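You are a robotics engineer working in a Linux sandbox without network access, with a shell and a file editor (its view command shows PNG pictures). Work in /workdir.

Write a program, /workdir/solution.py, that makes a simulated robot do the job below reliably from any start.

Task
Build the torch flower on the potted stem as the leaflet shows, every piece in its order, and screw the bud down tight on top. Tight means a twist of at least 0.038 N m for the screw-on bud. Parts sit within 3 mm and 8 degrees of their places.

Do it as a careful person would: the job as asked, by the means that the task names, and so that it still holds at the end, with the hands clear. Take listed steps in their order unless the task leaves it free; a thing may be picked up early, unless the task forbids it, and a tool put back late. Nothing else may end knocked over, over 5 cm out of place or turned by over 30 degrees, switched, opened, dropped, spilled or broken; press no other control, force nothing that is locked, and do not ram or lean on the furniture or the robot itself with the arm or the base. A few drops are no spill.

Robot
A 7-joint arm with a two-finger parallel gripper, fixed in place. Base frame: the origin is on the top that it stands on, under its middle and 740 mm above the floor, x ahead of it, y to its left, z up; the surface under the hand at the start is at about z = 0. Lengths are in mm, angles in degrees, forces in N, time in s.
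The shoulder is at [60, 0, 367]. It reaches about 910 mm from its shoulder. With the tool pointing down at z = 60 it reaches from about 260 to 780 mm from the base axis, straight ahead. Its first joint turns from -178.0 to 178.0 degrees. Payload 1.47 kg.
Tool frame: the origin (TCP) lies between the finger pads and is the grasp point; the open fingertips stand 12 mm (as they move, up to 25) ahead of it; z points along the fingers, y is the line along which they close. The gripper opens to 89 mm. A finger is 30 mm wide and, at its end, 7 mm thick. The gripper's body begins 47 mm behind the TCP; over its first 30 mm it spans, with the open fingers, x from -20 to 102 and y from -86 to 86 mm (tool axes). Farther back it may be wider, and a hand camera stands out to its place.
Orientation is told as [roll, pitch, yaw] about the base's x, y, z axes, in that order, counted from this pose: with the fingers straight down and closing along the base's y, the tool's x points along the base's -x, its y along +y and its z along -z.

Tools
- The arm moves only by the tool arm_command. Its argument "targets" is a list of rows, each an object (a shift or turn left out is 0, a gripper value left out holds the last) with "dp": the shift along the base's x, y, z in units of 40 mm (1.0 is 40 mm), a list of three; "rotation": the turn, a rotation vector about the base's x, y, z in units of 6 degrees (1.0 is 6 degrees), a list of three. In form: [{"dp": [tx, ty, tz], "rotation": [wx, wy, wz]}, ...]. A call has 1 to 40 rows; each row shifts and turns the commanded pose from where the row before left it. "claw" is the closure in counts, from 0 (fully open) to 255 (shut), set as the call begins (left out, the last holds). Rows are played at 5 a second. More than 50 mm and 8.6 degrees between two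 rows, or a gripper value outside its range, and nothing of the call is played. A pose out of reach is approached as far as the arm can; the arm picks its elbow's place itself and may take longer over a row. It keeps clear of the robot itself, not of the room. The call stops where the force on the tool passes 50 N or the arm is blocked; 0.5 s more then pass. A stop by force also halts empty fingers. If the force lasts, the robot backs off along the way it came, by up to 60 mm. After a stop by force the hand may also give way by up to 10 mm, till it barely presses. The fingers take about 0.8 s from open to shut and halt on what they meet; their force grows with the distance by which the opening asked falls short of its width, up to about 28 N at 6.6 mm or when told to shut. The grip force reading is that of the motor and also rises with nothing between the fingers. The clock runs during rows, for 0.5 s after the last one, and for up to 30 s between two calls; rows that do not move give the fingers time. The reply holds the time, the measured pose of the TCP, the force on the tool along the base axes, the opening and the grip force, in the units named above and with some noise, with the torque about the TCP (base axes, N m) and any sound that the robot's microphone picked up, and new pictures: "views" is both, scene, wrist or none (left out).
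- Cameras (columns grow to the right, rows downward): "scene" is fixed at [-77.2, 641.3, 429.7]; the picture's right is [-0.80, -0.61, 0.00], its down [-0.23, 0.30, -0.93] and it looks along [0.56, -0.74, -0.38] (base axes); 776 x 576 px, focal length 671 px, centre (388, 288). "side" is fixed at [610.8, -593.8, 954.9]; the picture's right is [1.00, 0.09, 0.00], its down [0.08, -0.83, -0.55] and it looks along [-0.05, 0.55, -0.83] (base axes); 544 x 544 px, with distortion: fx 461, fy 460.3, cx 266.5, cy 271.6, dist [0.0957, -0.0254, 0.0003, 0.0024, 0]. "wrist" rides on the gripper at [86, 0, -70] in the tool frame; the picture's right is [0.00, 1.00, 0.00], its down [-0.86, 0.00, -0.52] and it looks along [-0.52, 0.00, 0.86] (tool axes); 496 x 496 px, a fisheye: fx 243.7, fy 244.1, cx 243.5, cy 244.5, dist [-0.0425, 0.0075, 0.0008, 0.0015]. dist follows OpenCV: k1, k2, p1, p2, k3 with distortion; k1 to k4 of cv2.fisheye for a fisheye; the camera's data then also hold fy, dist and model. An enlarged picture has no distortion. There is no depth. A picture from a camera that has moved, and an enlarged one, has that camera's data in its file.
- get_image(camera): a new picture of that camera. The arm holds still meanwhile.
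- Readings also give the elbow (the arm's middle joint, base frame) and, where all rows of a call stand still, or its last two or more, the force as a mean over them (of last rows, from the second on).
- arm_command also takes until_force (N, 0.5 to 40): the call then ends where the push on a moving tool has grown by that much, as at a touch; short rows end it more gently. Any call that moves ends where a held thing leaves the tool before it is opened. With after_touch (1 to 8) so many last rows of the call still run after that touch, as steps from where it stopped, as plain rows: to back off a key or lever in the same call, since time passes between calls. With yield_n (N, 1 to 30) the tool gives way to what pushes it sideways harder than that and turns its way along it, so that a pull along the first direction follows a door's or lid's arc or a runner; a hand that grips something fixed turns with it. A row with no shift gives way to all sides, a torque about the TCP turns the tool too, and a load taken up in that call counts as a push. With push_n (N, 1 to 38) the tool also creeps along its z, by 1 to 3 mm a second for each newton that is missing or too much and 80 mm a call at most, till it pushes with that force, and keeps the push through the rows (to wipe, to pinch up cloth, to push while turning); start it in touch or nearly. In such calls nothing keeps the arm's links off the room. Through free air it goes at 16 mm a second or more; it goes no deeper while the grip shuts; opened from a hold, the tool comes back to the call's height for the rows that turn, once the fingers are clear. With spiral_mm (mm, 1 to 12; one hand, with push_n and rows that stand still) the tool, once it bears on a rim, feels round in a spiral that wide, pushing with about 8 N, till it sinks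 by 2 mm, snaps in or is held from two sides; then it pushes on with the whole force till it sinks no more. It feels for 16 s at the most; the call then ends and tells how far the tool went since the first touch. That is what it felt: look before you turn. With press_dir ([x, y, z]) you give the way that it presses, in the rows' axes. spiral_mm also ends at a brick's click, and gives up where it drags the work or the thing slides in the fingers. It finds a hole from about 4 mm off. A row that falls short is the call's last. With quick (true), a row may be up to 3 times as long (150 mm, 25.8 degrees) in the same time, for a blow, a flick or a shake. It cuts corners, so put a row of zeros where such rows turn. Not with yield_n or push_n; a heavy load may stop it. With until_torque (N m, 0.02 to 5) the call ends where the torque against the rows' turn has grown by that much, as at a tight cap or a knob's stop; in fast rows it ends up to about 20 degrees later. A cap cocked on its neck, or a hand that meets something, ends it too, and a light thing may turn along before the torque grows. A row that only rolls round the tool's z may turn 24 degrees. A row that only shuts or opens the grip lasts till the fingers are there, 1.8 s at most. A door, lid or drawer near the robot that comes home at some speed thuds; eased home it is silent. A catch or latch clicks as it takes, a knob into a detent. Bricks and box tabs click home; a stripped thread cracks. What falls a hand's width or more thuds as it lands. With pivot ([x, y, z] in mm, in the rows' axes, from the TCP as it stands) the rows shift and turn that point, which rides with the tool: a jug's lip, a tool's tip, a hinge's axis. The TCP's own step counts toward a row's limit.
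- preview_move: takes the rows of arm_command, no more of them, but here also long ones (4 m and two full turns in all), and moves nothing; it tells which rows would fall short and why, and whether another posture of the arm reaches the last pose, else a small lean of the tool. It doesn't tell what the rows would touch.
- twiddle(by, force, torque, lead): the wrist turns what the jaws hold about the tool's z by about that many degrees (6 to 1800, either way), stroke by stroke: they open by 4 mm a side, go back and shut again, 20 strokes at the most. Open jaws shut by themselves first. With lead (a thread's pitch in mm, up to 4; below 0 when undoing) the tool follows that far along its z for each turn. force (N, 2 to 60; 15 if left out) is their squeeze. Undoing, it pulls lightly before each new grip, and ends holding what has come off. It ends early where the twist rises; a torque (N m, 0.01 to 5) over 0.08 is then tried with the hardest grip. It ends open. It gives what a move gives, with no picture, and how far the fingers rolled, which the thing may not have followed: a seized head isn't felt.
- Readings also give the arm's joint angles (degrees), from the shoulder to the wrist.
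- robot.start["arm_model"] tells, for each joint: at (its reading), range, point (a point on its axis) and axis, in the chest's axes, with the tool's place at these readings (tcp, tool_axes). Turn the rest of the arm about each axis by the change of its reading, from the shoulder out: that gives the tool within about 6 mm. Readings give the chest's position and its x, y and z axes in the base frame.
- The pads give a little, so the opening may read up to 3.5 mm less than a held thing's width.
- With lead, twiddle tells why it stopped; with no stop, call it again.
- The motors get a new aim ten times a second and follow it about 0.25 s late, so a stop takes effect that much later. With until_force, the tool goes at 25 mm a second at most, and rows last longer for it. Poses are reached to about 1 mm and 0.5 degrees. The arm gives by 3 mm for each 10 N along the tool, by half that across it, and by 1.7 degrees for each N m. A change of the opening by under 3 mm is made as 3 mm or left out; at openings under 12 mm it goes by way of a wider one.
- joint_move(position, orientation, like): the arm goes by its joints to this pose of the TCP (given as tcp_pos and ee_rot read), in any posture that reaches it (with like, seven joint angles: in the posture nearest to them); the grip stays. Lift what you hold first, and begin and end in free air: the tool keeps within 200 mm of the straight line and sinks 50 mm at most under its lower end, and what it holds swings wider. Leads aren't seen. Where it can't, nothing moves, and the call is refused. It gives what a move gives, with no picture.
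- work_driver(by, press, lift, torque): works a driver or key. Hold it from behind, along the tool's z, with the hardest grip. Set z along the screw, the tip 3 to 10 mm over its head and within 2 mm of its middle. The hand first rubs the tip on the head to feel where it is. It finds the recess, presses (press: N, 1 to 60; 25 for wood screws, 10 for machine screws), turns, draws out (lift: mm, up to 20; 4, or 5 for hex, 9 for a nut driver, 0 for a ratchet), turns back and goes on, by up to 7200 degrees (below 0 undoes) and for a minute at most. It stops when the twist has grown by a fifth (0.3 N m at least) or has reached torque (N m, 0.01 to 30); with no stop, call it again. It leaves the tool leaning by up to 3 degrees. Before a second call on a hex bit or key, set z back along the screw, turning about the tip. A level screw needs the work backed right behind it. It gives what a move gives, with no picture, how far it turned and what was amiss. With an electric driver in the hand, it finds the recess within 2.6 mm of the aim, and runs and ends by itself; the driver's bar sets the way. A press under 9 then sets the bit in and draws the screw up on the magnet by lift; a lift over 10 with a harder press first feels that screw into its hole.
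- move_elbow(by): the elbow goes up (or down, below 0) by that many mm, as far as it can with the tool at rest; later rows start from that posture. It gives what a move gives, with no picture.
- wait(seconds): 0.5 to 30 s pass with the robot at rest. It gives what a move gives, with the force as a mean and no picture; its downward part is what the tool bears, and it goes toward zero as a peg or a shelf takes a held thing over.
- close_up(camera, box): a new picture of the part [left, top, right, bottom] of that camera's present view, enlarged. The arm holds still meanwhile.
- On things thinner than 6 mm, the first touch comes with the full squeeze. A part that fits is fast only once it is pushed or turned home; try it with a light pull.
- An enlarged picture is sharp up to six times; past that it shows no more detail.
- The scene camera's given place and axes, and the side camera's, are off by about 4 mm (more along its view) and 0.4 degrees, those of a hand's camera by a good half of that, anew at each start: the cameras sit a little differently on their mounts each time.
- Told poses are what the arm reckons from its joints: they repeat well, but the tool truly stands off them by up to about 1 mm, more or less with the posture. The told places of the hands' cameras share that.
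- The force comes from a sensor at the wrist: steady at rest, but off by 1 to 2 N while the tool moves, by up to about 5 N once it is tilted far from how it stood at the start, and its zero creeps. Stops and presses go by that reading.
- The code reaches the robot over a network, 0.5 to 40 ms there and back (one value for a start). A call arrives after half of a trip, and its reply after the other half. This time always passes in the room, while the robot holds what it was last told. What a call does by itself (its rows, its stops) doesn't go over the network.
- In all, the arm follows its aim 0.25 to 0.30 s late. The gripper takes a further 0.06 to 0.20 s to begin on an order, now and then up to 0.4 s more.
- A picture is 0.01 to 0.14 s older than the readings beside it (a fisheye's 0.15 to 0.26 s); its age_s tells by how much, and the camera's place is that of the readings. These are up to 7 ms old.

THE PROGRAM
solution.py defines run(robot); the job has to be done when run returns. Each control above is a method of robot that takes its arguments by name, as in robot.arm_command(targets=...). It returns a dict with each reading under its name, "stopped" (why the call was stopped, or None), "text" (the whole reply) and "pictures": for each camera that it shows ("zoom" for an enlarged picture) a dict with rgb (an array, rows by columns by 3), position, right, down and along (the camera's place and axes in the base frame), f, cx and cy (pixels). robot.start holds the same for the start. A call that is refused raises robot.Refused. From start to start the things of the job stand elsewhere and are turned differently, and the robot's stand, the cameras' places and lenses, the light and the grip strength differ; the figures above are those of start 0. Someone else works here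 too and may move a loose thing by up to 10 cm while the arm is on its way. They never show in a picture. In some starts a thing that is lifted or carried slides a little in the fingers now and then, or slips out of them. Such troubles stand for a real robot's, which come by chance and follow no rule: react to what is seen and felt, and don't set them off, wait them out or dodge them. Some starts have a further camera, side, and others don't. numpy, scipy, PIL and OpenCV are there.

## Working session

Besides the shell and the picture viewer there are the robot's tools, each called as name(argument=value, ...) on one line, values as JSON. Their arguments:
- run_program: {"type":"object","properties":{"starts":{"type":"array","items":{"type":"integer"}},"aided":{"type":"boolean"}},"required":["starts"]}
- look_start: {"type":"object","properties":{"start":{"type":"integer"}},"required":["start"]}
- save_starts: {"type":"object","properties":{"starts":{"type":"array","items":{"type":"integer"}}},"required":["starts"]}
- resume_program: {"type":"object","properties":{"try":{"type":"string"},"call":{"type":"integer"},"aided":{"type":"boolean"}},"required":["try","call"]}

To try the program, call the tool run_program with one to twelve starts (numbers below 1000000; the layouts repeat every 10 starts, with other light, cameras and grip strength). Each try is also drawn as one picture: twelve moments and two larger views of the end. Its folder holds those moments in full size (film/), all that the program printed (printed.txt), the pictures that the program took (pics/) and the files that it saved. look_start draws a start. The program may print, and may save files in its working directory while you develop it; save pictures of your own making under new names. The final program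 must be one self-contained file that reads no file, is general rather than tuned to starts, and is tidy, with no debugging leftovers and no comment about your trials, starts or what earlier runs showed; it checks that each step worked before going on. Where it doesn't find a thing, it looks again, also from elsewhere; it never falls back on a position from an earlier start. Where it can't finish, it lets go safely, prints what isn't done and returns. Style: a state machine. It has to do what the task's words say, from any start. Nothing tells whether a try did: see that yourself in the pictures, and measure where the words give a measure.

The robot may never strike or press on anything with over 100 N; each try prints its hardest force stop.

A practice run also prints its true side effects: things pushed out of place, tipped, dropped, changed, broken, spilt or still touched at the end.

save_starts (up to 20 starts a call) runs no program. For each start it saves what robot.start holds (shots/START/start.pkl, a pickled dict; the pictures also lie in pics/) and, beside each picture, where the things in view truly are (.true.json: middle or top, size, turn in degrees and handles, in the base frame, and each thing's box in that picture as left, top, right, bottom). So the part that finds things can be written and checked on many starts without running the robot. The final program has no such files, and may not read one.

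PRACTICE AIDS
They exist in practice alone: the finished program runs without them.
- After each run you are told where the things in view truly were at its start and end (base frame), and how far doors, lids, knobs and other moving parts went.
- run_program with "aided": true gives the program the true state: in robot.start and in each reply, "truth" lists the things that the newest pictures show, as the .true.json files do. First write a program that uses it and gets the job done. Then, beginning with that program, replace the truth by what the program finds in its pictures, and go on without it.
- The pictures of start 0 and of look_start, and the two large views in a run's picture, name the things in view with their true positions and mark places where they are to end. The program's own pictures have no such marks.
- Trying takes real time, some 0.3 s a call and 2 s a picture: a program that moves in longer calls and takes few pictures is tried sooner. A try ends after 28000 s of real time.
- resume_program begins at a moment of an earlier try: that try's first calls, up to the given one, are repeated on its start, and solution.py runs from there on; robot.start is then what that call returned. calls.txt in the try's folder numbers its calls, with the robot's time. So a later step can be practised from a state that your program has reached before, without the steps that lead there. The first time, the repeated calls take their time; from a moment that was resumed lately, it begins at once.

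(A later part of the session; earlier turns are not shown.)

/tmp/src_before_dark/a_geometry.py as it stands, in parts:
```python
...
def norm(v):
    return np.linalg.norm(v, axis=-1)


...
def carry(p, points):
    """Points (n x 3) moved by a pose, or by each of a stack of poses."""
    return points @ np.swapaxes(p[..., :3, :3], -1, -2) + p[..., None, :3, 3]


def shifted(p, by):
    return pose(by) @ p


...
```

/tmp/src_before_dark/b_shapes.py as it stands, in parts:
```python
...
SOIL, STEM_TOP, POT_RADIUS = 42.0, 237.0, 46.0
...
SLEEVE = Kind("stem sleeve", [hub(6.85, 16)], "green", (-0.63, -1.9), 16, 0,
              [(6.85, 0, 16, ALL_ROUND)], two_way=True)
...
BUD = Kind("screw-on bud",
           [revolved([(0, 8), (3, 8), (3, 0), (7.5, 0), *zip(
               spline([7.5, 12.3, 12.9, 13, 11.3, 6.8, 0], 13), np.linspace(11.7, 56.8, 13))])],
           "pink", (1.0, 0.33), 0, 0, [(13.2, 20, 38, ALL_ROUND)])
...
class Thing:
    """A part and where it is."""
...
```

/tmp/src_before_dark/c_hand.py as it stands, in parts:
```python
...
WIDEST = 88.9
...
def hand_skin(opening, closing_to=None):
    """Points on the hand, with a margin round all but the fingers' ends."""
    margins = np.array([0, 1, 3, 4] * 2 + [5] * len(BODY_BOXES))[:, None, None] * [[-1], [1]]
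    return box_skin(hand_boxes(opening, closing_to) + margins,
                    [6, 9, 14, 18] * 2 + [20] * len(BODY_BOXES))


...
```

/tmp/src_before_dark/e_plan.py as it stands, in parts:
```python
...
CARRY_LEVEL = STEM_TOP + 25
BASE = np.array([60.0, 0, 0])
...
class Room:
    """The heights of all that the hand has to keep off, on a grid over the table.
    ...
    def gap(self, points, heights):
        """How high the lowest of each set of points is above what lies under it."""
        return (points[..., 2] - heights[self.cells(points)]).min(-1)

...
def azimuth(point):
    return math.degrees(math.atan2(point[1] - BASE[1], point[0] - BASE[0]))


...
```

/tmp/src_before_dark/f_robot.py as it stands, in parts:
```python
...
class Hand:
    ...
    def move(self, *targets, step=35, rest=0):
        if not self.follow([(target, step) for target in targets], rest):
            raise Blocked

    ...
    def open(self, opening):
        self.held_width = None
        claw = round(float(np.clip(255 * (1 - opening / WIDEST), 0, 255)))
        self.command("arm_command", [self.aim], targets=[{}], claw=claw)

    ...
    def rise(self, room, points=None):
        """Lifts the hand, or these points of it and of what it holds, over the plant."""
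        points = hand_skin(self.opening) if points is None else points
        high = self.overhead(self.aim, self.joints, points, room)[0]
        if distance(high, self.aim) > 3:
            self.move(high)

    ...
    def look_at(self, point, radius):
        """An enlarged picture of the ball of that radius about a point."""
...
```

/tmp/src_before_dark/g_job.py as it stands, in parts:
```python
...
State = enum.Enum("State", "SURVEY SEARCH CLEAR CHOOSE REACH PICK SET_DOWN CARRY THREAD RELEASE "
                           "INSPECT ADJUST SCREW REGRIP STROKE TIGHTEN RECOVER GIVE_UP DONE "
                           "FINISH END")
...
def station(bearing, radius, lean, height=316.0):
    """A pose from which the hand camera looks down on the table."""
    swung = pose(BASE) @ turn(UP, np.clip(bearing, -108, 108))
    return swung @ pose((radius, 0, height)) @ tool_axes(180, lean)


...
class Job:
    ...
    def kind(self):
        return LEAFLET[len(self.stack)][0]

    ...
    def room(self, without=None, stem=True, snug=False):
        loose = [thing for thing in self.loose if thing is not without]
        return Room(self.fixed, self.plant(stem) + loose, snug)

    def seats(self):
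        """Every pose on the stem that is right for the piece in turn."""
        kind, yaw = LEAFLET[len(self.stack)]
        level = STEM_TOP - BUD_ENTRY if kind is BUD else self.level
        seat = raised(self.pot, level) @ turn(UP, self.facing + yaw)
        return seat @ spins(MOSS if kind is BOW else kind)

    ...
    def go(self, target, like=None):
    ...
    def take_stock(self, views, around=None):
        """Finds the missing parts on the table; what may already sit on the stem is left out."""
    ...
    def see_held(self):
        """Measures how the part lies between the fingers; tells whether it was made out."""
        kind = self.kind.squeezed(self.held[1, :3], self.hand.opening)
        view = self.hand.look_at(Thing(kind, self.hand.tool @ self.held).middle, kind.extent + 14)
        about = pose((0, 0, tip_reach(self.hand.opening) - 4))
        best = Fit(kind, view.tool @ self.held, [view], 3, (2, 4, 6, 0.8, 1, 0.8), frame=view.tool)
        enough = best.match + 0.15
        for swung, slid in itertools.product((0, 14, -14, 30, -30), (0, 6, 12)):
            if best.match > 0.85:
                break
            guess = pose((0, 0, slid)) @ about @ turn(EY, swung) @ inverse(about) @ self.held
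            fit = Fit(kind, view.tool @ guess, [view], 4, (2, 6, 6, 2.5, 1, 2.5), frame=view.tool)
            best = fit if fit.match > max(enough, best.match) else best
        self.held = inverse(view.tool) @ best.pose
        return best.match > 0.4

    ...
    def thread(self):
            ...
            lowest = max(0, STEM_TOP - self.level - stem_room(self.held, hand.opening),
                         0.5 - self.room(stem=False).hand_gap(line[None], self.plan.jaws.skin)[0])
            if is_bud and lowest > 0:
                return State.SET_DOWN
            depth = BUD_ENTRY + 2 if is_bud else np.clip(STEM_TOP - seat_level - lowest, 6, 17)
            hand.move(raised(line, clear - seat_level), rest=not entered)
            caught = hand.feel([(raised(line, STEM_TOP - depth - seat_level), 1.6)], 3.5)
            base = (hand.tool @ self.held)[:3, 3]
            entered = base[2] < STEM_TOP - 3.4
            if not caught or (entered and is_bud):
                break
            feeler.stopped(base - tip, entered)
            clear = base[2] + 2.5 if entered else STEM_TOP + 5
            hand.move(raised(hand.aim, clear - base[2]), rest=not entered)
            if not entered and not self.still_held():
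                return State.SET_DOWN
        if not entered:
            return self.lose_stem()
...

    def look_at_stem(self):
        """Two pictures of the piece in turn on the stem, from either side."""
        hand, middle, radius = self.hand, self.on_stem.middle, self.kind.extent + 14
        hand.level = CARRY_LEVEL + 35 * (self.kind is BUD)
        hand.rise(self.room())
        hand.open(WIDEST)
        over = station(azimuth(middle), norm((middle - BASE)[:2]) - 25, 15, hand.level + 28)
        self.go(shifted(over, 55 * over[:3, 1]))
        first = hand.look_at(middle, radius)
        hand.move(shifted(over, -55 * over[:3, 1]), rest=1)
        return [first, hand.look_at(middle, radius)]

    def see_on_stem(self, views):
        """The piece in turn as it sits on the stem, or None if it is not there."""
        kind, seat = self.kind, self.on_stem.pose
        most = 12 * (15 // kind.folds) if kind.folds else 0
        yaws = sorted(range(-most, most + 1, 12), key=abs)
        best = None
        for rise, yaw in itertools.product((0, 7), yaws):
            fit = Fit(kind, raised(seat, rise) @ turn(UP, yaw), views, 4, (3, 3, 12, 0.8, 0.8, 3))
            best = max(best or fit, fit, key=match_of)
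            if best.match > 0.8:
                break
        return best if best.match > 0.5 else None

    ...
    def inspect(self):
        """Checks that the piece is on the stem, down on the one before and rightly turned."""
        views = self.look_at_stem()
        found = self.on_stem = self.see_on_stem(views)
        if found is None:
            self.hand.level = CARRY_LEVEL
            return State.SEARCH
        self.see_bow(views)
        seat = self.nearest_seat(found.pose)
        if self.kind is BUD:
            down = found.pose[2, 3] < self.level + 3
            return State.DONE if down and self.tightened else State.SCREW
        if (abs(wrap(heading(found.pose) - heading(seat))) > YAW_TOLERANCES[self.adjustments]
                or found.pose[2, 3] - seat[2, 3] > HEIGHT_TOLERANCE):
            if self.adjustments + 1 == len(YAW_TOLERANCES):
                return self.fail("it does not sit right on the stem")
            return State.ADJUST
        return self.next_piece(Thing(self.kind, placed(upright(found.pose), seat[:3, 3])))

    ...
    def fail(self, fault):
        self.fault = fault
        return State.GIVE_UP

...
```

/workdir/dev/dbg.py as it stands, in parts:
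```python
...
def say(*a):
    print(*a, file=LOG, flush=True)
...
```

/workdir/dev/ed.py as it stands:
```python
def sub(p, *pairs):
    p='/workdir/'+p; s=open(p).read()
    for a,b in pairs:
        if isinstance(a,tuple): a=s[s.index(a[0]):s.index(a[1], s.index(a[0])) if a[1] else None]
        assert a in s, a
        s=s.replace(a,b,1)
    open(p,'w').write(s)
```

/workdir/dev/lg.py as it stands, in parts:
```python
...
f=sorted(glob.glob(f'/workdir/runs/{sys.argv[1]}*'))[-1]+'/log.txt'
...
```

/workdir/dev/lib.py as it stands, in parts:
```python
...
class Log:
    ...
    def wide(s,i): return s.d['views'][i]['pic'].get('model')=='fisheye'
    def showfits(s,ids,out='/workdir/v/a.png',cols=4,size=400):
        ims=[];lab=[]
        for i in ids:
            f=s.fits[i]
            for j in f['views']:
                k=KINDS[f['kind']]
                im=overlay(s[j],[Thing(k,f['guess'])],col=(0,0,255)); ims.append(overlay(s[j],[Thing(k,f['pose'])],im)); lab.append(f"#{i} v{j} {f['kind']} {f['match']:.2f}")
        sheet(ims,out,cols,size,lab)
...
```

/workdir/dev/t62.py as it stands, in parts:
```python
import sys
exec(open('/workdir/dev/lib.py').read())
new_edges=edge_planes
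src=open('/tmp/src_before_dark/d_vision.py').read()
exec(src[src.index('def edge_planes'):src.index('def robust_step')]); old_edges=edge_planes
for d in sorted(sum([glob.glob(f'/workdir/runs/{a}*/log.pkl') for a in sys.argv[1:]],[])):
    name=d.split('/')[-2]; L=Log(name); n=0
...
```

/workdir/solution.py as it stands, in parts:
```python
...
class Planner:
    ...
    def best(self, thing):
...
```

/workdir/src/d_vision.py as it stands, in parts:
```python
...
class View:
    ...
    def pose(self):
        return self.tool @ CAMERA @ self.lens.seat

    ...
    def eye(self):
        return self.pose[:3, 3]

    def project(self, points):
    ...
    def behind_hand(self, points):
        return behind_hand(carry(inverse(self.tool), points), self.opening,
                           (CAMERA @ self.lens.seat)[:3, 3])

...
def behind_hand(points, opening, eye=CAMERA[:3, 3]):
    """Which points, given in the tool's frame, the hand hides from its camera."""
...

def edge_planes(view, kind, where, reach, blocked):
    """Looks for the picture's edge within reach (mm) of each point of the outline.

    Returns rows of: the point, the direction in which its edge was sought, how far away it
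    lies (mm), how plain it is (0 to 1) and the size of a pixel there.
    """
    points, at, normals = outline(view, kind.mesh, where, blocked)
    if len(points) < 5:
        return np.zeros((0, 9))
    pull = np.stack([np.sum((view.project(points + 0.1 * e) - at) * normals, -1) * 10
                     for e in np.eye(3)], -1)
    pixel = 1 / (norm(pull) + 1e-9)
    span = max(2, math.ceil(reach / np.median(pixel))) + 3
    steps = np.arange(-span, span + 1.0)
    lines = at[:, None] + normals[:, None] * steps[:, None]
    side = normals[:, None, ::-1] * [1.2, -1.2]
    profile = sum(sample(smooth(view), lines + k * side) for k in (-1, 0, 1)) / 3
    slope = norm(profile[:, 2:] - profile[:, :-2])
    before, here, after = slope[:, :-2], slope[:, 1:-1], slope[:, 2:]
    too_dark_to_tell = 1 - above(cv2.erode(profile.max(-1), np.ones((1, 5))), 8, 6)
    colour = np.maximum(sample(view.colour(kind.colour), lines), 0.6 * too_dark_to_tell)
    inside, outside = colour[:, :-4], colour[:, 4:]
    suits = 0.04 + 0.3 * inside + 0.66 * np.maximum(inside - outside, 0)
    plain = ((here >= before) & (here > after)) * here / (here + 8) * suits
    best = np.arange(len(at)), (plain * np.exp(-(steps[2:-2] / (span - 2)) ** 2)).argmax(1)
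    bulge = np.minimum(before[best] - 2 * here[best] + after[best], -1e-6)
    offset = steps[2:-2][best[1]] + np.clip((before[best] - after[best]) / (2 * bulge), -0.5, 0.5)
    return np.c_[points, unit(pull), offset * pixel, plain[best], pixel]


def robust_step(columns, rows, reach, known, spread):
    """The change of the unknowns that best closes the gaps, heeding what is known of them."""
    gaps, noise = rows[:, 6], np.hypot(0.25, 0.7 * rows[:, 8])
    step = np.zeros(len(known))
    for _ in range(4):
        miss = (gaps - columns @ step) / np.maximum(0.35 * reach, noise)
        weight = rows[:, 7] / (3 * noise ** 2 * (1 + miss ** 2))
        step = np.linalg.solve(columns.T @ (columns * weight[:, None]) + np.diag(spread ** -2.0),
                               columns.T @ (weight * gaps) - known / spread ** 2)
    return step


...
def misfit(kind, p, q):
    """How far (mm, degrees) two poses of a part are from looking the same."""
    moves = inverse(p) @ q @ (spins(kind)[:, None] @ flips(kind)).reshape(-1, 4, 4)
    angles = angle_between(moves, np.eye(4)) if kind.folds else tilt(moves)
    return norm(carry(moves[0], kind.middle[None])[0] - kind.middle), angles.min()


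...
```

```bash
cd /workdir && cat > dev/t63.py <<'E'
import sys
exec(open('/workdir/dev/lib.py').read())
new_edges=edge_planes
src=open('/tmp/src_before_dark/d_vision.py').read()
exec(src[src.index('def edge_planes'):src.index('def robust_step')]); old_edges=edge_planes
for d in sorted(sum([glob.glob(f'/workdir/runs/{a}*/log.pkl') for a in sys.argv[1:]],[])):
    name=d.split('/')[-2]; L=Log(name)
    first=next(i for i,r in enumerate(L.d['views']) if r['state']!='survey')
    tiles=[L[i] for i in range(first-6) if not L.wide(i)]
    pot=next(f['pose'] for f in L.fits if f['kind']=='stem'); pot=pose((*pot[:2,3],0))
    res=[]
    for e in (old_edges,new_edges):
        edge_planes=e
        j=Job.__new__(Job); j.pot=pot; j.stack=[]; j.loose=[]; j.on_stem=None; j.surveys=1
        j.take_stock(tiles); res.append(j.loose)
    s=''
    for t in res[0]:
        c=[u for u in res[1] if u.kind is t.kind]
        if not c: s+=f' LOST {t.kind.name}'; continue
        u=min(c,key=lambda u:norm(u.middle-t.middle)); a,b=misfit(t.kind,t.pose,u.pose)
        if a>1.2 or b>4 or abs(u.match-t.match)>0.1: s+=f' [{t.kind.name} {t.match:.2f}>{u.match:.2f} {a:.1f}mm {b:.0f}d]'
    print(name,len(res[0]),len(res[1]),s,flush=True)
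E
(timeout 560 python dev/t63.py 042 043_start105 043_start106 > /tmp/o1 2>&1 &  timeout 560 python dev/t63.py 044 043_start104 043_start107 > /tmp/o2 2>&1; wait); cat /tmp/o1 /tmp/o2
```

```text
042_start100 0 0 
042_start101 0 0 
042_start102 0 0 
042_start103 0 0 
043_start105 0 0 
043_start106 0 0 
043_start104 0 0 
043_start107 0 0 
044_start108 0 0 
044_start109 0 0 
044_start110 0 0 
044_start111 0 0 
```

```bash
cd /workdir && sed -i "s/if r\['state'\]!='survey')/if i>2 and r['state']!='survey')/" dev/t63.py && (timeout 560 python dev/t63.py 042 043_start105 043_start106 > /tmp/o1 2>&1 &  timeout 560 python dev/t63.py 044 043_start104 043_start107 > /tmp/o2 2>&1; wait); cat /tmp/o1 /tmp/o2
```

```text
042_start100 14 14 
042_start101 14 14 
042_start102 14 14 
042_start103 14 14 
043_start105 14 14 
043_start106 14 14 
043_start104 14 14 
043_start107 14 14 
044_start108 14 14 
044_start109 14 14 
044_start110 14 14 
044_start111 14 14 
```

```bash
cd /workdir && grep -h "lens" runs/04[234]*/log.txt | sed 's/.*pot//' | tr '\n' ' '; grep -n "CARRY_LEVEL\b" src/c_hand.py src/e_plan.py | head; cat > /tmp/a.py <<'E'
exec(open('/workdir/dev/lib.py').read())
L=Log('046_start113'); wide=next(L[i] for i in range(1,30) if L.wide(i)); wide.opening=WIDEST
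for r in (400,470,560):
  for z in (85,115):
    m=np.array([r,0,z.__float__()])
    for name,tool in [('now',shifted(station(0,r-25,15,CARRY_LEVEL+28),(0,55,0)))]+[(f'b{b} in{i} l{l}',station(b,r-i,l,CARRY_LEVEL+28)) for b,i,l in((16,25,15),(20,25,15),(16,80,25),(12,120,30))]:
        wide.tool=tool; d=m-wide.eye
        print(r,z,name,'eye',wide.eye.round(),'from vertical',round(np.degrees(np.arctan2(norm(d[:2]),-d[2]))),'dist',round(norm(d)),'px',wide.project(m).round(),'hid',wide.behind_hand(m[None])[0])
E
python /tmp/a.py | sed -n 11,20p; sed -n 1,150p src/c_hand.py | grep -n "def tool_axes" -A12; grep -n "def headroom" -B2 -A12 src/e_plan.py
```

```text
 [516.4, -67.1]  [444.9, -63.3]  [390.3, 283.0]  [276.0, -383.7]  [393.0, 347.9]  [420.2, 271.1]  [345.8, -337.4]  [502.0, -103.7]  [417.1, 281.9]  [341.5, -368.8]  [514.1, -67.9]  [445.3, -63.7] src/e_plan.py:11:CARRY_LEVEL = STEM_TOP + 25
src/e_plan.py:181:def aloft(tools, points, level=CARRY_LEVEL):
src/e_plan.py:309:            arm, tools, raised(tools, CARRY_LEVEL - self.level), stack_room)
470 85 now eye [572.  59. 383.] from vertical 21 dist 321 px [286. 255.] hid False
470 85 b16 in25 l15 eye [551. 145. 383.] from vertical 29 dist 341 px [326. 266.] hid False
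470 85 b20 in25 l15 eye [540. 178. 383.] from vertical 33 dist 355 px [342. 271.] hid False
470 85 b16 in80 l25 eye [482. 125. 393.] from vertical 22 dist 333 px [328. 253.] hid False
470 85 b12 in120 l30 eye [441.  85. 397.] from vertical 16 dist 325 px [309. 231.] hid False
470 115 now eye [572.  59. 383.] from vertical 24 dist 293 px [290. 263.] hid False
470 115 b16 in25 l15 eye [551. 145. 383.] from vertical 32 dist 315 px [333. 274.] hid False
470 115 b20 in25 l15 eye [540. 178. 383.] from vertical 36 dist 330 px [350. 280.] hid False
470 115 b16 in80 l25 eye [482. 125. 393.] from vertical 24 dist 305 px [336. 257.] hid False
470 115 b12 in120 l30 eye [441.  85. 397.] from vertical 18 dist 296 px [315. 230.] hid False
65:def tool_axes(back, lean):
66-    """The tool with its camera away from the heading 'back', leaning the body towards it."""
67-    return turn(UP, back) @ turn(EY, lean) @ pose(axes=FINGERS_DOWN)
68-
69-
70-def back_of(tool):
71-    return heading(tool @ pose(axes=FINGERS_DOWN))
72-
73-
74-class Arm:
75-    """Kinematics for stacks of joint vectors (radians)."""
76-
77-    def __init__(self, start):
85-        return next((by for by in shifts if self.gap(points + by, self.near) > 0), shifts[0])
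86-
87:    def headroom(self, links):
88-        before_shelf = np.maximum(self.wall - SHELF_DEPTH - links @ self.to_wall, 0)
89-        return (SHELF_CLEAR + before_shelf - links[..., 2]).min(-1)
90-
91-    def clears_arm(self, arm, joints):
92-        links = arm.links(joints)
93-        return (self.gap(links, self.widest) > 50) & (self.headroom(links) > -6)
94-
95-
96-def stem_room(held, width):
97-    """How much stem may stand above the base of a held part before it meets the hand."""
98-    steps = np.arange(0, 210, 3.0)
99-    blocked = box_gap(carry(held, steps[:, None] * UP), BODY_BOXES) < 6.5
```

```bash
cd /workdir && sed -n 1,95p src/e_plan.py; cat > /tmp/a.py <<'E'
exec(open('/workdir/dev/lib.py').read())
for n in range(100,110):
    L=Log(f'04?_start{n}'); fx=cv2.imdecode(L.d['fixed'],-1).astype(np.float32); R=Room(fx,[])
    m=L.d['pot'][:3,3]; over=station(azimuth(m),norm((m-BASE)[:2])-25,15,CARRY_LEVEL+28)
    print(n,round(R.wall),R.to_wall,[round(float(R.gap(carry(shifted(over,s*over[:3,1]),hand_skin(WIDEST)),R.widest))) for s in(200,55,-55,-200)],[round(R.wall-(carry(shifted(over,s*over[:3,1]),hand_skin(WIDEST))@R.to_wall).max()) for s in(200,-200)])
E
python /tmp/a.py
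```

```text
# ---------------------------------------------------------------------------------------------
# Planning.  Each grasp is weighed at the part and at the stem together.
# ---------------------------------------------------------------------------------------------

LEANS = np.array([-60, -45, -36, -28, -15, 0, 10, 20, 30, 38, 46, 55, 62, 70, 80, 90, 105, 120])
HEADINGS = np.arange(0, 360, 10)
SIGHT_LINE = 44.0  # the lean at which the hand camera looks along a held part's bore
APPROACH = 45.0
CARRY_LEVEL = STEM_TOP + 25
BASE = np.array([60.0, 0, 0])
PLATE = np.array([(-137, -137, 65), (137, 217, 102)], float)
SHELF_DEPTH, SHELF_CLEAR = 240.0, 575.0  # a shelf hangs on the wall; the arm's axis keeps this low
SAFE_DEPTH = 580.0  # up to this far from the wall, a part does not roll off the table
COLUMNS = [(0, 0, 128, 102), (60, 0, 66, 420), (-90, 168, 36, 900)]


class Room:
    """The heights of all that the hand has to keep off, on a grid over the table.

    The plate of the robot's stand and the flower float above the table, so things may lie under
    them.  A snug room leaves next to no margins: the fingertips may just touch.
    """

    CELL = Ground.CELL / 2

    def __init__(self, fixed, things=(), snug=False):
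        heights = np.maximum(fixed, cv2.dilate(np.minimum(fixed, BOARD_TOP), disc(not snug)))
        points = np.concatenate([np.zeros((0, 3))] + [thing.points for thing in things])
        low = points[points[:, 2] < PLATE[0, 2] + 3]
        np.maximum.at(heights, self.cells(low), low[:, 2])
        self.beneath = cv2.dilate(heights, disc(2 - snug)) - 1.5 * snug
        np.maximum.at(heights, self.cells(points), points[:, 2])
        (x0, x1), (y0, y1) = self.cells(PLATE)
        np.maximum(heights[x0:x1 + 1, y0:y1 + 1], PLATE[1, 2], out=heights[x0:x1 + 1, y0:y1 + 1])
        self.near = cv2.dilate(heights, disc(2 - snug)) - 1.5 * snug
        self.wide = cv2.dilate(heights, np.ones((17, 17)))
        self.widest = np.maximum(cv2.dilate(heights, np.ones((47, 47))),
                                 cv2.dilate(fixed * (fixed >= WALL), np.ones((75, 75))))
        free = Ground.START + 10 * self.CELL * np.argwhere(fixed[::10, ::10] < WALL)
        ways = turn(UP, np.arange(-100, 101, 2))[:, :3, 0]
        depths = np.percentile(free @ ways[:, :2].T, 99.5, axis=0)
        self.to_wall, self.wall = ways[depths.argmin()], depths.min()

    @classmethod
    def fixtures(cls, furniture, boards, things):
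        """The grid for the furniture, the boards and the robot's own columns."""
        size = (2 * Ground.COUNT,) * 2
        steps = Ground.START + cls.CELL * np.arange(size[0])
        points = lattice(steps, steps, [0])
        heights = cv2.resize(furniture, size, interpolation=cv2.INTER_NEAREST).ravel()
        for middle, radius in [(0 * UP, 340)] + [(t.middle, t.kind.radius + 30) for t in things]:
            heights[(heights > 100) & (norm((points - middle)[:, :2]) < radius)] = 0
        for where, halves in boards:
            inside = (np.abs(carry(inverse(where), points)[:, :2]) < halves - 3).all(1)
            heights[inside] = np.maximum(heights[inside], BOARD_TOP)
        for x, y, radius, height in COLUMNS:
            heights[norm(points - (x, y, 0)) < radius] = height
        return heights.reshape(size).astype(np.float32)

    @classmethod
    def cells(cls, points):
        cells = ((points[..., :2] - Ground.START) / cls.CELL + 0.5).astype(np.int32)
        cells = np.clip(cells, 0, 2 * Ground.COUNT - 1)
        return cells[..., 0], cells[..., 1]

    def gap(self, points, heights):
        """How high the lowest of each set of points is above what lies under it."""
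        return (points[..., 2] - heights[self.cells(points)]).min(-1)

    def hand_gap(self, tools, skin):
        gaps = []
        for some in np.array_split(tools, 1 + len(tools) // 400):
            points = carry(some, skin)
            cells, z = self.cells(points), points[..., 2]
            under = np.where(z < PLATE[0, 2], self.beneath[cells], self.near[cells])
            gaps.append((z - under).min(1))
        return np.concatenate(gaps)

    def way_out(self, points):
        """The shortest level shift after which nothing hangs over any of the points."""
        shifts = lattice(np.arange(-90, 91, 5), np.arange(-90, 91, 5), [0])
        shifts = shifts[norm(shifts).argsort()]
        return next((by for by in shifts if self.gap(points + by, self.near) > 0), shifts[0])

    def headroom(self, links):
        before_shelf = np.maximum(self.wall - SHELF_DEPTH - links @ self.to_wall, 0)
        return (SHELF_CLEAR + before_shelf - links[..., 2]).min(-1)

    def clears_arm(self, arm, joints):
        links = arm.links(joints)
        return (self.gap(links, self.widest) > 50) & (self.headroom(links) > -6)


100 681 [0.62 0.79 0.  ] [256, 264, 256, 256] [514, 166]
101 681 [0.62 0.79 0.  ] [274, 274, 266, 256] [557, 206]
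102 688 [-0.17  0.98  0.  ] [260, 274, 274, 256] [572, 229]
103 684 [0.99 0.1  0.  ] [274, 274, 256, 256] [553, 187]
104 686 [-0.17  0.98  0.  ] [256, 274, 274, 256] [504, 182]
105 675 [-0.07  1.    0.  ] [264, 264, 274, 256] [533, 198]
106 680 [1. 0. 0.] [259, 274, 256, 256] [420, 116]
107 680 [0.62 0.79 0.  ] [263, 259, 274, 274] [557, 194]
108 677 [-0.07  1.    0.  ] [256, 264, 274, 256] [521, 191]
109 700 [ 0. -1.  0.] [-726, -682, 262, 256] [140, 384]
```

```bash
cd /workdir && python - <<'E'
exec(open('/workdir/dev/ed.py').read())
sub('src/g_job.py',
(('    def look_at_stem(self):','    def see_on_stem(self, views):'),'''    def look_at_stem(self):
        """Two pictures of the piece in turn on the stem, from either side.

        A sleeve is seen more aslant, since from above the hub under it looks much the same.
        """
        hand, middle, radius = self.hand, self.on_stem.middle, self.kind.extent + 14
        hand.level = CARRY_LEVEL + 35 * (self.kind is BUD)
        hand.rise(self.room())
        hand.open(WIDEST)
        out, aside = (412, 27) if self.kind is SLEEVE else (norm((middle - BASE)[:2]) - 25, 6)
        left, right = (station(azimuth(middle) + side, out, 15, hand.level + 28)
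                       for side in (aside, -aside))
        self.go(left)
        first = hand.look_at(middle, radius)
        hand.move(right, rest=1)
        return [first, hand.look_at(middle, radius)]

'''),
("entered = base[2] < STEM_TOP - 3.4\n","entered = not caught or base[2] < STEM_TOP - (3.4 if is_bud else 7.5)\n"),
)
E
grep -n "def look_at_stem" -A22 src/g_job.py | tail -8; cat dev/res.py; cat dev/x_near.py; cat dev/mk.sh; ls runs/046_start113 runs/044_start111
```

```text
478-        return [first, hand.look_at(middle, radius)]
479-
480-    def see_on_stem(self, views):
481-        """The piece in turn as it sits on the stem, or None if it is not there."""
482-        kind, seat = self.kind, self.on_stem.pose
483-        most = 12 * (15 // kind.folds) if kind.folds else 0
484-        yaws = sorted(range(-most, most + 1, 12), key=abs)
485-        best = None
# usage: res.py run state nstack [occurrence] [stop_at] [extra files...]  -> builds solution.py that resumes there
import sys,glob,pickle,base64,os
d=sorted(glob.glob(f'/workdir/runs/{sys.argv[1]}*'))[-1]
S=[s for s in pickle.load(open(d+'/snaps.pkl','rb')) if s[1]==sys.argv[2] and s[2]==int(sys.argv[3])]
s=S[int(sys.argv[4]) if len(sys.argv)>4 else 0]
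open('/workdir/dev/_res.py','w').write(f"RESUME = ({s[0]}, {s[1]!r}, {base64.b64encode(s[3])!r})\nSTOP_AT = {sys.argv[5] if len(sys.argv)>5 else 99}\n")
os.system('bash /workdir/dev/mk.sh /workdir/dev/dbg.py /workdir/dev/_res.py '+' '.join(sys.argv[6:]))
print('try',os.path.basename(d),'call',s[0],len(S),'occurrences',len(s[3]))

# fault injection: before the job, some parts are laid right beside the pot; the bud is left there
NEAR = [(BUD, 0, 76), (MEDIUM_CUP, 90, 84), (MEDIUM_WHORL, 180, 110), (CALYX, 270, 80)]
_choose, _shut = Job.choose, Job.shut_in
def choose(self):
    while NEAR:
        kind, a, r = NEAR.pop(0); t = next(t for t in self.loose if t.kind is kind); room = self.room(t); plan = None
        for da in (0, 20, -20, 40, -40):
            place = self.pot[:3, 3] + r * turn(UP, azimuth(self.pot[:3, 3]) + 140 + a + da)[:3, 0]
            p = plan_aside(self.hand.arm, room, t, place, [], False)
            if p and room.gap(carry(p.home @ inverse(p.pick), t.points), room.near) > -3 and room.hand_gap(p.home[None], p.jaws.skin)[0] > 0: plan = p; break
        say('  NEAR', kind.name, plan and f1(place))
        if plan: self.plan, self.chosen = plan, t; return State.REACH
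    return _choose(self)
Job.choose = choose
Job.shut_in = lambda self, t: t.kind is not BUD and _shut(self, t)
#!/bin/bash
cat /workdir/src/[a-z]_*.py "$@" > /workdir/solution.py
runs/044_start111:
calls.txt
film
film.png
log.pkl
log.txt
pics
printed.txt
snaps.pkl
solution.py

runs/046_start113:
calls.txt
film
film.png
log.pkl
log.txt
pics
printed.txt
snaps.pkl
solution.py
```

```bash
cd /workdir && python - <<'E'
exec(open('/workdir/dev/ed.py').read())
sub('src/g_job.py',
("""            return State.DONE if down and self.tightened else State.SCREW
        if (abs(""","""            return State.DONE if down and self.tightened else State.SCREW
        if found.pose[2, 3] < seat[2, 3] - 9:
            return self.fail("it sits too low, so a piece under it is missing")
        if (abs("""))
E
cat > dev/x_neg.py <<'E'

# before each sleeve is fetched, the empty seat is inspected
_choose2 = Job.choose; DONE_NEG = set()
def choose(self):
    if self.kind is SLEEVE and len(self.stack) not in DONE_NEG:
        DONE_NEG.add(len(self.stack)); self.on_stem = Thing(SLEEVE, self.seats()[0])
        r = self.see_on_stem(self.look_at_stem()); say('  NEGATIVE', r and r.match); self.on_stem = None
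    return _choose2(self)
Job.choose = choose
E
python dev/res.py 046_start113 thread 5 0 7 /workdir/dev/x_neg.py
```

```text
try 046_start113 call 592 1 occurrences 40383
```

resume_program(try="046_start113", call=592, aided=true)

```text
start 113: the program ran to its end; ended at 790 s after 72 calls; force stops 0; side effects: none; picture: runs/047_start113/film.png
truly, at the start (base frame, mm): weighted stem pot middle [276.0, -383.0, 118.0], turned -162.0 degrees; moss disc middle [226.0, -90.0, 23.0], turned -78.0 degrees; ribbon bow middle [259.0, -240.0, 24.0], turned 154.0 degrees; leaf pair middle [452.0, 20.0, 25.0], turned 51.0 degrees; stem sleeve middle [484.0, -233.0, 8.0], turned 33.0 degrees; leaf pair middle [414.0, -122.0, 26.0], turned 50.0 degrees; stem sleeve middle [347.0, -248.0, 26.0], turned 31.0 degrees; calyx middle [311.0, -157.0, 24.0], turned -78.0 degrees; large whorl middle [418.0, -726.0, 26.0], turned -90.0 degrees; medium whorl middle [423.0, -585.0, 26.0], turned -90.0 degrees; small whorl middle [263.0, -758.0, 29.0], turned -81.0 degrees; wide petal cup middle [320.0, -576.0, 35.0], turned 56.0 degrees; medium petal cup middle [241.0, -582.0, 35.0], turned -87.0 degrees; narrow petal cup middle [129.0, -694.0, 17.0], turned -135.0 degrees; screw-on bud middle [309.0, 23.0, 12.0], turned 123.0 degrees; greenery board middle [336.0, -129.0, 13.0], turned -78.0 degrees
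truly, at the end (base frame, mm): weighted stem pot middle [276.0, -383.0, 118.0], turned -162.0 degrees; moss disc middle [275.0, -383.0, 47.0], turned -125.0 degrees; ribbon bow middle [274.0, -384.0, 57.0], turned 120.0 degrees; leaf pair middle [276.0, -383.0, 71.0], turned -60.0 degrees; stem sleeve middle [275.0, -383.0, 115.0], turned -69.0 degrees; leaf pair middle [277.0, -383.0, 101.0], turned -155.0 degrees; stem sleeve middle [276.0, -382.0, 85.0], turned -129.0 degrees; calyx middle [278.0, -384.0, 129.0], turned -27.0 degrees; large whorl middle [418.0, -726.0, 26.0], turned -90.0 degrees; medium whorl middle [128.0, -435.0, 8.0], turned -91.0 degrees; small whorl middle [263.0, -758.0, 29.0], turned -81.0 degrees; wide petal cup middle [320.0, -576.0, 35.0], turned 56.0 degrees; medium petal cup middle [448.0, -322.0, 17.0], turned -39.0 degrees; narrow petal cup middle [129.0, -694.0, 17.0], turned -135.0 degrees; screw-on bud middle [309.0, 23.0, 12.0], turned 123.0 degrees; greenery board middle [336.0, -129.0, 13.0], turned -78.0 degrees
5:thread release inspect
```

```bash
cd /workdir && python dev/lg.py 047_start113 | grep -v "     off" | cut -c1-170 | head -30; cat > /tmp/a.py <<'E'
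exec(open('/workdir/dev/lib.py').read())
L=Log('047_start113')
I=[i for i,f in enumerate(L.fits) if f['state']=='inspect' and 'sleeve' in f['kind']]
print([(i,round(L.fits[i]['match'],2)) for i in I])
L.showfits(I[:1],cols=2,size=440)
E
python /tmp/a.py
```

```text
 |THREAD
   c595 705s arm_c {14,uf3.5} [262.3,-390.4,261.9] F [-0.5,0.0,0.5] T 0.03 w 12.3 ! row 9: force
  fit#0 stem sleeve 0.86 moved [-0.0,-0.1,0.1] 0.7deg err[0.8,-0.5,-5.2] tilt 0.6/15
   c599 709s arm_c {14,uf3.5} [263.2,-390.3,262.1] F [-0.4,0.0,0.6] T 0.02 w 12.3 ! row 8: force
  fit#2 stem sleeve 0.95 moved [0.3,0.2,4.1] 11.6deg err[1.1,0.0,-0.8] tilt 11.6/15
   c603 713s arm_c {14,uf3.5} [266.6,-388.4,263.4] F [-0.5,0.0,0.5] T 0.01 w 12.3 ! row 7: force
  fit#3 stem sleeve 1.00 moved [0.0,0.1,0.2] 1.9deg err[0.7,0.3,-1.3] tilt 1.9/4
   c607 718s arm_c {14,uf3.5} [265.6,-389.1,252.8] F [-0.2,-0.2,0.7] T 0.0 w 12.8 ! row 13: force
  fit#4 stem sleeve 0.92 moved [-0.6,-0.0,-1.1] 1.6deg err[2.0,-0.6,-1.1] tilt 0.3/0
CHOOSE 6 calyx
  plan cost 15.0 lean -28 wtilt 28 contact 2.7 drop 0 brush 1.0 width 16 pick [310.2,-157.2,50.1] |REACH
  fit#5 calyx 0.98 moved [1.4,0.8,0.8] 0.9deg err[1.7,3.5,-2.4] tilt 0.7/0 yawerr 0.2 |PICK
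   c626 746s arm_c {15,uf4.0} [310.3,-157.5,53.1] F [-0.6,-0.1,1.0] T 0.03 w 25.3 ! row 15: force |CARRY
  fit#6 calyx 1.00 moved [0.5,-0.0,0.8] 4.6deg err[-1.8,2.0,-1.4] tilt 0.7/2 yawerr 0.3
  fit#7 stem 0.95 moved [0.5,0.1,-0.2] 0.0deg err[2.1,-0.4] |THREAD
   c638 759s arm_c {14,uf3.5} [279.2,-387.8,271.8] F [0.2,-0.3,1.2] T 0.04 w 15.6 ! row 7: force
  fit#8 calyx 0.96 moved [0.3,-0.4,0.2] 1.0deg err[-0.8,2.3,-1.6] tilt 0.8/1 yawerr 0.7
   c642 763s arm_c {14,uf3.5} [279.3,-387.4,271.9] F [0.0,-0.3,1.0] T 0.03 w 15.6 ! row 6: force
  fit#9 calyx 0.95 moved [0.3,-0.4,0.2] 0.9deg err[-1.0,1.8,-1.8] tilt 0.7/1 yawerr 0.6
   c646 767s arm_c {14,uf3.5} [279.2,-387.4,271.8] F [0.2,-0.3,1.1] T 0.05 w 15.6 ! row 6: force
  fit#10 calyx 0.97 moved [0.3,-0.4,0.2] 0.8deg err[-0.9,1.7,-1.0] tilt 0.7/1 yawerr 0.6
   c650 771s arm_c {14,uf3.5} [279.6,-389.4,271.8] F [0.0,-0.5,1.3] T 0.02 w 15.6 ! row 6: force
  fit#11 calyx 0.96 moved [0.2,-0.3,0.2] 0.9deg err[-1.4,2.5,-1.8] tilt 0.8/1 yawerr 0.5
  fit#12 calyx 0.94 moved [-0.3,-0.3,-1.0] 1.8deg err[-0.3,0.3,-1.0] tilt 0.6/0 yawerr 1.1 |RSS
STACK [(ribbon bow,0.0),(leaf pair,1.2),(leaf pair,-2.2),(calyx,-1.7)]
[(4, np.float64(0.92))]
```

View /workdir/v/a.png

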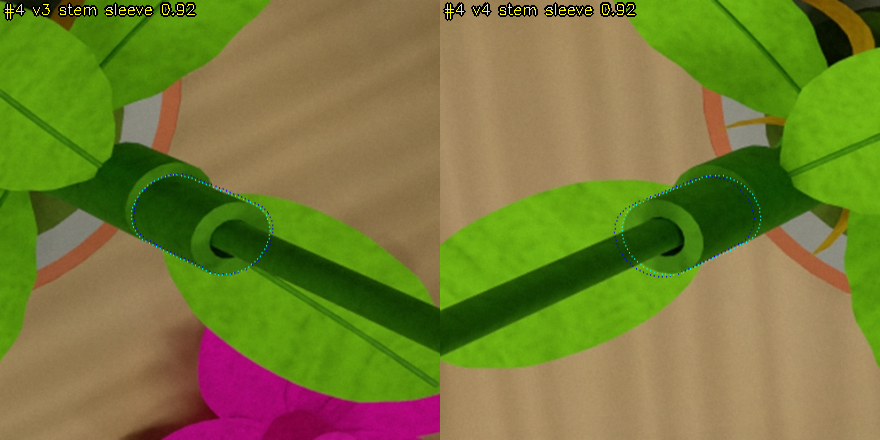

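```bash
cd /workdir && python - <<'E'
exec(open('/workdir/dev/ed.py').read())
sub('src/g_job.py',
("enough = best.match + 0.15\n","enough = min(best.match + 0.15, 0.95)\n"),
("            if best.match > 0.85:\n","            if best.match > 0.9:\n"))
E
bash dev/mk.sh dev/dbg.py dev/x_neg.py && python -c "import ast;ast.parse(open('/workdir/solution.py').read())"
```

```text
(no output)
```

run_program(starts=[115,116,117,118])

```text
start 115: the program ran to its end; ended at 1145 s after 841 calls; force stops 0; side effects: none; picture: runs/048_start115/film.png
truly, at the start (base frame, mm): weighted stem pot middle [421.0, 270.0, 118.0], turned 21.0 degrees; moss disc middle [80.0, 236.0, 23.0], turned -4.0 degrees; ribbon bow middle [75.0, 314.0, 24.0], turned -4.0 degrees; leaf pair middle [137.0, 448.0, 26.0], turned -11.0 degrees; stem sleeve middle [-25.0, 421.0, 8.0], turned 116.0 degrees; leaf pair middle [237.0, 174.0, 12.0], turned -3.0 degrees; stem sleeve middle [275.0, 325.0, 8.0], turned 107.0 degrees; calyx middle [169.0, 368.0, 24.0], turned -32.0 degrees; large whorl middle [726.0, 418.0, 26.0], turned 0.0 degrees; medium whorl middle [586.0, 423.0, 26.0], turned 0.0 degrees; small whorl middle [735.0, 285.0, 29.0], turned 0.0 degrees; wide petal cup middle [570.0, 272.0, 35.0], turned -70.0 degrees; medium petal cup middle [583.0, 150.0, 17.0], turned -173.0 degrees; narrow petal cup middle [770.0, 204.0, 35.0], turned 67.0 degrees; screw-on bud middle [273.0, 516.0, 12.0], turned -107.0 degrees
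truly, at the end (base frame, mm): weighted stem pot middle [424.0, 272.0, 118.0], turned 7.0 degrees; moss disc middle [424.0, 272.0, 46.0], turned -69.0 degrees; ribbon bow middle [425.0, 275.0, 57.0], turned -19.0 degrees; leaf pair middle [424.0, 272.0, 71.0], turned 161.0 degrees; stem sleeve middle [425.0, 272.0, 85.0], turned 160.0 degrees; leaf pair middle [424.0, 272.0, 101.0], turned -107.0 degrees; stem sleeve middle [424.0, 273.0, 114.0], turned 140.0 degrees; calyx middle [423.0, 274.0, 128.0], turned 124.0 degrees; large whorl middle [424.0, 270.0, 142.0], turned -93.0 degrees; medium whorl middle [422.0, 274.0, 157.0], turned 138.0 degrees; small whorl middle [423.0, 273.0, 176.0], turned 96.0 degrees; wide petal cup middle [424.0, 272.0, 196.0], turned 61.0 degrees; medium petal cup middle [424.0, 273.0, 212.0], turned -153.0 degrees; narrow petal cup middle [423.0, 273.0, 227.0], turned 149.0 degrees; screw-on bud middle [424.0, 272.0, 254.0], turned 86.0 degrees; whorl board middle [654.0, 334.0, 13.0], turned 0.0 degrees
The flower is built; the bud was tightened with 0.105 N m.
0:survey +; 6:choose reach search choose reach pick carry set_down search +; 11:+ adjust release inspect; 13:+ screw T T T inspect done finish

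start 116: the program ran to its end; ended at 1091 s after 778 calls; force stops 0; side effects: none; picture: runs/048_start116/film.png
truly, at the start (base frame, mm): weighted stem pot middle [346.0, -337.0, 118.0], turned -69.0 degrees; moss disc middle [177.0, -43.0, 23.0], turned -81.0 degrees; ribbon bow middle [196.0, -241.0, 15.0], turned -107.0 degrees; leaf pair middle [393.0, 53.0, 26.0], turned 87.0 degrees; stem sleeve middle [299.0, -129.0, 26.0], turned 13.0 degrees; leaf pair middle [338.0, -144.0, 27.0], turned 101.0 degrees; stem sleeve middle [437.0, -258.0, 8.0], turned 32.0 degrees; calyx middle [314.0, 18.0, 24.0], turned -49.0 degrees; large whorl middle [418.0, -726.0, 26.0], turned -90.0 degrees; medium whorl middle [423.0, -586.0, 26.0], turned -90.0 degrees; small whorl middle [290.0, -765.0, 29.0], turned -106.0 degrees; wide petal cup middle [310.0, -625.0, 35.0], turned -90.0 degrees; medium petal cup middle [245.0, -560.0, 35.0], turned -90.0 degrees; narrow petal cup middle [152.0, -710.0, 17.0], turned 130.0 degrees; screw-on bud middle [263.0, -250.0, 12.0], turned 46.0 degrees
truly, at the end (base frame, mm): weighted stem pot middle [347.0, -339.0, 118.0], turned -85.0 degrees; moss disc middle [347.0, -340.0, 46.0], turned -127.0 degrees; ribbon bow middle [346.0, -341.0, 57.0], turned 164.0 degrees; leaf pair middle [347.0, -340.0, 71.0], turned 165.0 degrees; stem sleeve middle [347.0, -339.0, 114.0], turned -138.0 degrees; leaf pair middle [346.0, -340.0, 101.0], turned 74.0 degrees; stem sleeve middle [346.0, -340.0, 85.0], turned 35.0 degrees; large whorl middle [349.0, -338.0, 142.0], turned 39.0 degrees; medium whorl middle [349.0, -341.0, 157.0], turned -37.0 degrees; small whorl middle [347.0, -340.0, 176.0], turned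 100.0 degrees; wide petal cup middle [347.0, -339.0, 196.0], turned 66.0 degrees; medium petal cup middle [347.0, -340.0, 212.0], turned 89.0 degrees; narrow petal cup middle [348.0, -341.0, 227.0], turned -29.0 degrees; screw-on bud middle [347.0, -339.0, 254.0], turned -178.0 degrees; greenery board middle [285.0, -86.0, 13.0], turned -81.0 degrees; whorl board middle [335.0, -655.0, 13.0], turned -90.0 degrees
The flower is built; the bud was tightened with 0.095 N m.
0:survey +; 2:choose clear reach pick set_down search +; 6:+ adjust release inspect; 13:+ screw T T T inspect done finish

start 117: the program ran to its end; ended at 1338 s after 991 calls; force stops 0; side effects: none; picture: runs/048_start117/film.png
truly, at the start (base frame, mm): weighted stem pot middle [502.0, -104.0, 118.0], turned -128.0 degrees; moss disc middle [191.0, 83.0, 23.0], turned -29.0 degrees; ribbon bow middle [332.0, 288.0, 10.0], turned -29.0 degrees; leaf pair middle [309.0, 252.0, 26.0], turned -29.0 degrees; stem sleeve middle [198.0, 175.0, 26.0], turned -3.0 degrees; leaf pair middle [277.0, 195.0, 26.0], turned -29.0 degrees; stem sleeve middle [180.0, 206.0, 8.0], turned 131.0 degrees; calyx middle [339.0, -5.0, 24.0], turned 128.0 degrees; large whorl middle [804.0, -223.0, 26.0], turned -44.0 degrees; medium whorl middle [706.0, -123.0, 26.0], turned -44.0 degrees; small whorl middle [697.0, -378.0, 29.0], turned 32.0 degrees; wide petal cup middle [597.0, -166.0, 35.0], turned -40.0 degrees; medium petal cup middle [534.0, -262.0, 35.0], turned 171.0 degrees; narrow petal cup middle [593.0, -406.0, 17.0], turned -44.0 degrees; screw-on bud middle [455.0, 99.0, 12.0], turned -146.0 degrees; greenery board middle [292.0, 141.0, 13.0], turned -29.0 degrees
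truly, at the end (base frame, mm): weighted stem pot middle [506.0, -104.0, 118.0], turned -137.0 degrees; moss disc middle [506.0, -103.0, 46.0], turned -85.0 degrees; ribbon bow middle [505.0, -106.0, 57.0], turned 151.0 degrees; leaf pair middle [505.0, -104.0, 71.0], turned -29.0 degrees; stem sleeve middle [506.0, -103.0, 85.0], turned 61.0 degrees; leaf pair middle [506.0, -104.0, 101.0], turned 61.0 degrees; stem sleeve middle [506.0, -104.0, 114.0], turned 147.0 degrees; calyx middle [504.0, -103.0, 128.0], turned 152.0 degrees; large whorl middle [503.0, -103.0, 142.0], turned 179.0 degrees; medium whorl middle [509.0, -103.0, 157.0], turned -1.0 degrees; small whorl middle [505.0, -104.0, 176.0], turned -92.0 degrees; wide petal cup middle [505.0, -104.0, 196.0], turned -9.0 degrees; medium petal cup middle [505.0, -104.0, 212.0], turned -102.0 degrees; narrow petal cup middle [506.0, -103.0, 227.0], turned 30.0 degrees; screw-on bud middle [506.0, -104.0, 254.0], turned -68.0 degrees; whorl board middle [695.0, -234.0, 13.0], turned -44.0 degrees
The flower is built; the bud was tightened with 0.090 N m.
0:survey +; 5:choose reach pick search +; 6:choose reach pick carry thread set_down survey + adjust release inspect adjust release inspect; 11:+ adjust release inspect; 13:+ screw T T T inspect done finish

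start 118: the program ran to its end; ended at 1150 s after 842 calls; force stops 0; side effects: none; picture: runs/048_start118/film.png
truly, at the start (base frame, mm): weighted stem pot middle [417.0, 282.0, 118.0], turned 7.0 degrees; moss disc middle [55.0, 235.0, 23.0], turned 0.0 degrees; ribbon bow middle [257.0, 329.0, 14.0], turned -37.0 degrees; leaf pair middle [75.0, 440.0, 26.0], turned 0.0 degrees; stem sleeve middle [189.0, 417.0, 26.0], turned 148.0 degrees; leaf pair middle [75.0, 375.0, 26.0], turned 0.0 degrees; stem sleeve middle [258.0, 239.0, 8.0], turned 101.0 degrees; calyx middle [137.0, 305.0, 24.0], turned 0.0 degrees; large whorl middle [726.0, 418.0, 26.0], turned 0.0 degrees; medium whorl middle [509.0, 405.0, 18.0], turned 7.0 degrees; small whorl middle [735.0, 285.0, 29.0], turned 0.0 degrees; wide petal cup middle [625.0, 310.0, 35.0], turned 0.0 degrees; medium petal cup middle [575.0, 234.0, 35.0], turned -81.0 degrees; narrow petal cup middle [717.0, 165.0, 16.0], turned -8.0 degrees; screw-on bud middle [267.0, 414.0, 12.0], turned -123.0 degrees; whorl board middle [655.0, 335.0, 13.0], turned 0.0 degrees
truly, at the end (base frame, mm): weighted stem pot middle [420.0, 282.0, 118.0], turned -8.0 degrees; moss disc middle [420.0, 282.0, 46.0], turned -67.0 degrees; ribbon bow middle [418.0, 280.0, 57.0], turned 148.0 degrees; leaf pair middle [419.0, 282.0, 71.0], turned 148.0 degrees; stem sleeve middle [420.0, 282.0, 85.0], turned -23.0 degrees; leaf pair middle [419.0, 283.0, 101.0], turned 58.0 degrees; stem sleeve middle [419.0, 283.0, 114.0], turned -90.0 degrees; calyx middle [418.0, 280.0, 128.0], turned -140.0 degrees; large whorl middle [418.0, 284.0, 142.0], turned 125.0 degrees; medium whorl middle [421.0,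 280.0, 157.0], turned -55.0 degrees; small whorl middle [420.0, 283.0, 176.0], turned 23.0 degrees; wide petal cup middle [419.0, 282.0, 196.0], turned -10.0 degrees; medium petal cup middle [420.0, 283.0, 212.0], turned 72.0 degrees; narrow petal cup middle [420.0, 282.0, 227.0], turned -45.0 degrees; screw-on bud middle [420.0, 282.0, 254.0], turned 112.0 degrees; whorl board middle [655.0, 335.0, 13.0], turned 0.0 degrees
The flower is built; the bud was tightened with 0.073 N m.
0:survey +; 3:choose reach search +; 13:+ screw T T T inspect done finish
```

```bash
cd /workdir && cat dev/chk.py; python dev/chk.py "-19 161 -107 124 -93 138 96 61 -153 149" "151 -29 61 152 179 -1 -92 -9 -102 30" "148 148 58 -140 125 -55 23 -10 72 -45" "164 165 74 164 39 -37 100 66 89 -29" "87 -93 -3 11 61 87 21 47 11 110"; for s in 115 116 117 118; do echo == $s; awk '/^[A-Z_]+ [0-9]/{st=$1" "$2} /fit#.*sleeve/{ if (st ~ /CHOOSE|INSPECT/) printf "%s %s; ", st, $4} /NEGATIVE/{print $0}' runs/048_start$s/log.txt; echo; done; python dev/lg.py 048_start115 "CHOOSE 6" "CHOOSE 7" | grep -v "     off" | cut -c1-190 | head -30
```

```text
# chk.py "bow leaves71 leaves101 calyx large medium small wide mcup narrow" ...   deviation of true yaws from the leaflet
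import sys
T=[(0,180),(90,180),(0,72),(28,360/7),(2.5,360/7),(54.5,60),(21.5,60),(46,60),(24.5,72)]
for a in sys.argv[1:]:
    v=list(map(float,a.split())); 
    d=min(([round((y-v[0]-f-t+p/2)%p-p/2) for y,(t,p) in zip(v[1:],T)] for f in (0,180)),key=lambda d:max(map(abs,d)))
    print(d,'worst',max(map(abs,d)))
[0, 2, -1, 1, 0, 0, -2, 0, 0] worst 2
[0, 0, 1, 0, 0, 2, -2, 1, -2] worst 2
[0, 0, 0, 0, 0, 0, 0, -2, -2] worst 2
[1, 0, 0, 1, 2, 2, 0, -1, -2] worst 2
[0, 0, -4, -3, -2, 0, -2, -2, -2] worst 4
== 115
INSPECT 2 0.53; INSPECT 2 0.45;   NEGATIVE 0.5254886577810748
INSPECT 3 0.94; INSPECT 4 0.47; INSPECT 4 0.54;   NEGATIVE 0.5437139311256758
INSPECT 5 0.93; 
== 116
INSPECT 2 0.54; INSPECT 2 0.54;   NEGATIVE 0.5422960675411648
INSPECT 3 0.96; INSPECT 4 0.51; INSPECT 4 0.64;   NEGATIVE 0.6383256021972477
INSPECT 5 0.95; 
== 117
INSPECT 2 0.49; INSPECT 2 0.46;   NEGATIVE None
INSPECT 3 0.93; INSPECT 4 0.56; INSPECT 4 0.52;   NEGATIVE 0.5630221196156542
INSPECT 5 0.88; 
== 118
INSPECT 2 0.48; INSPECT 2 0.56;   NEGATIVE 0.5572016699853817
INSPECT 3 0.92; INSPECT 4 0.48; INSPECT 4 0.51;   NEGATIVE 0.5135973442934061
INSPECT 5 0.92; 

CHOOSE 6 calyx
  plan cost 13.7 lean 38 wtilt 38 contact 2.2 drop 0 brush 1.0 width 16 pick [161.0,372.5,51.7] |REACH
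  fit#230 calyx 0.05 moved [0.3,-0.6,0.0] 0.0deg |SEARCH
  found calyx 1.00 [207.9,338.3,22.7]  0.6s
CHOOSE 6 calyx
  plan cost 14.9 lean 10 wtilt 10 contact 3.2 drop 39 brush 0.4 width 16 pick [212.8,334.7,51.4] |REACH
  fit#232 calyx 0.99 moved [-0.1,1.2,0.3] 0.1deg |PICK
   c363 468s arm_c {15,uf4.0} [212.4,337.1,51.7] F [0.7,0.9,1.6] T -0.02 w 24.8 ! row 15: force |CARRY
  fit#248 calyx 0.46 moved [-2.0,-1.1,0.7] 6.9deg |SET_DOWN
   c374 490s arm_c {13,uf4.0} [211.9,336.8,52.6] F [0.5,0.8,0.9] T -0.02 w 14.7 ! row 13: force |SEARCH
  found calyx 1.00 [206.0,340.6,23.1]  0.6s
CHOOSE 6 calyx
  plan cost 14.4 lean 38 wtilt 38 contact 2.2 drop 0 brush 1.0 width 16 pick [211.6,334.6,51.4] |REACH
  fit#250 calyx 1.00 moved [0.2,-0.1,0.2] 0.1deg |PICK |CARRY
  fit#251 calyx 0.98 moved [0.2,-0.4,0.2] 7.4deg
  fit#275 stem 0.84 moved [0.4,0.6,-0.2] 0.0deg |THREAD
   c411 537s arm_c {14,uf3.5} [419.6,279.6,259.0] F [-0.1,1.1,1.6] T -0.03 w 16.1 ! row 13: force
   c414 540s arm_c {6,uf3.5} [419.9,279.5,259.2] F [0.2,1.4,1.0] T -0.03 w 16.1 ! row 4: force
  fit#299 calyx 0.89 moved [-0.0,-0.3,-0.4] 0.8deg
```

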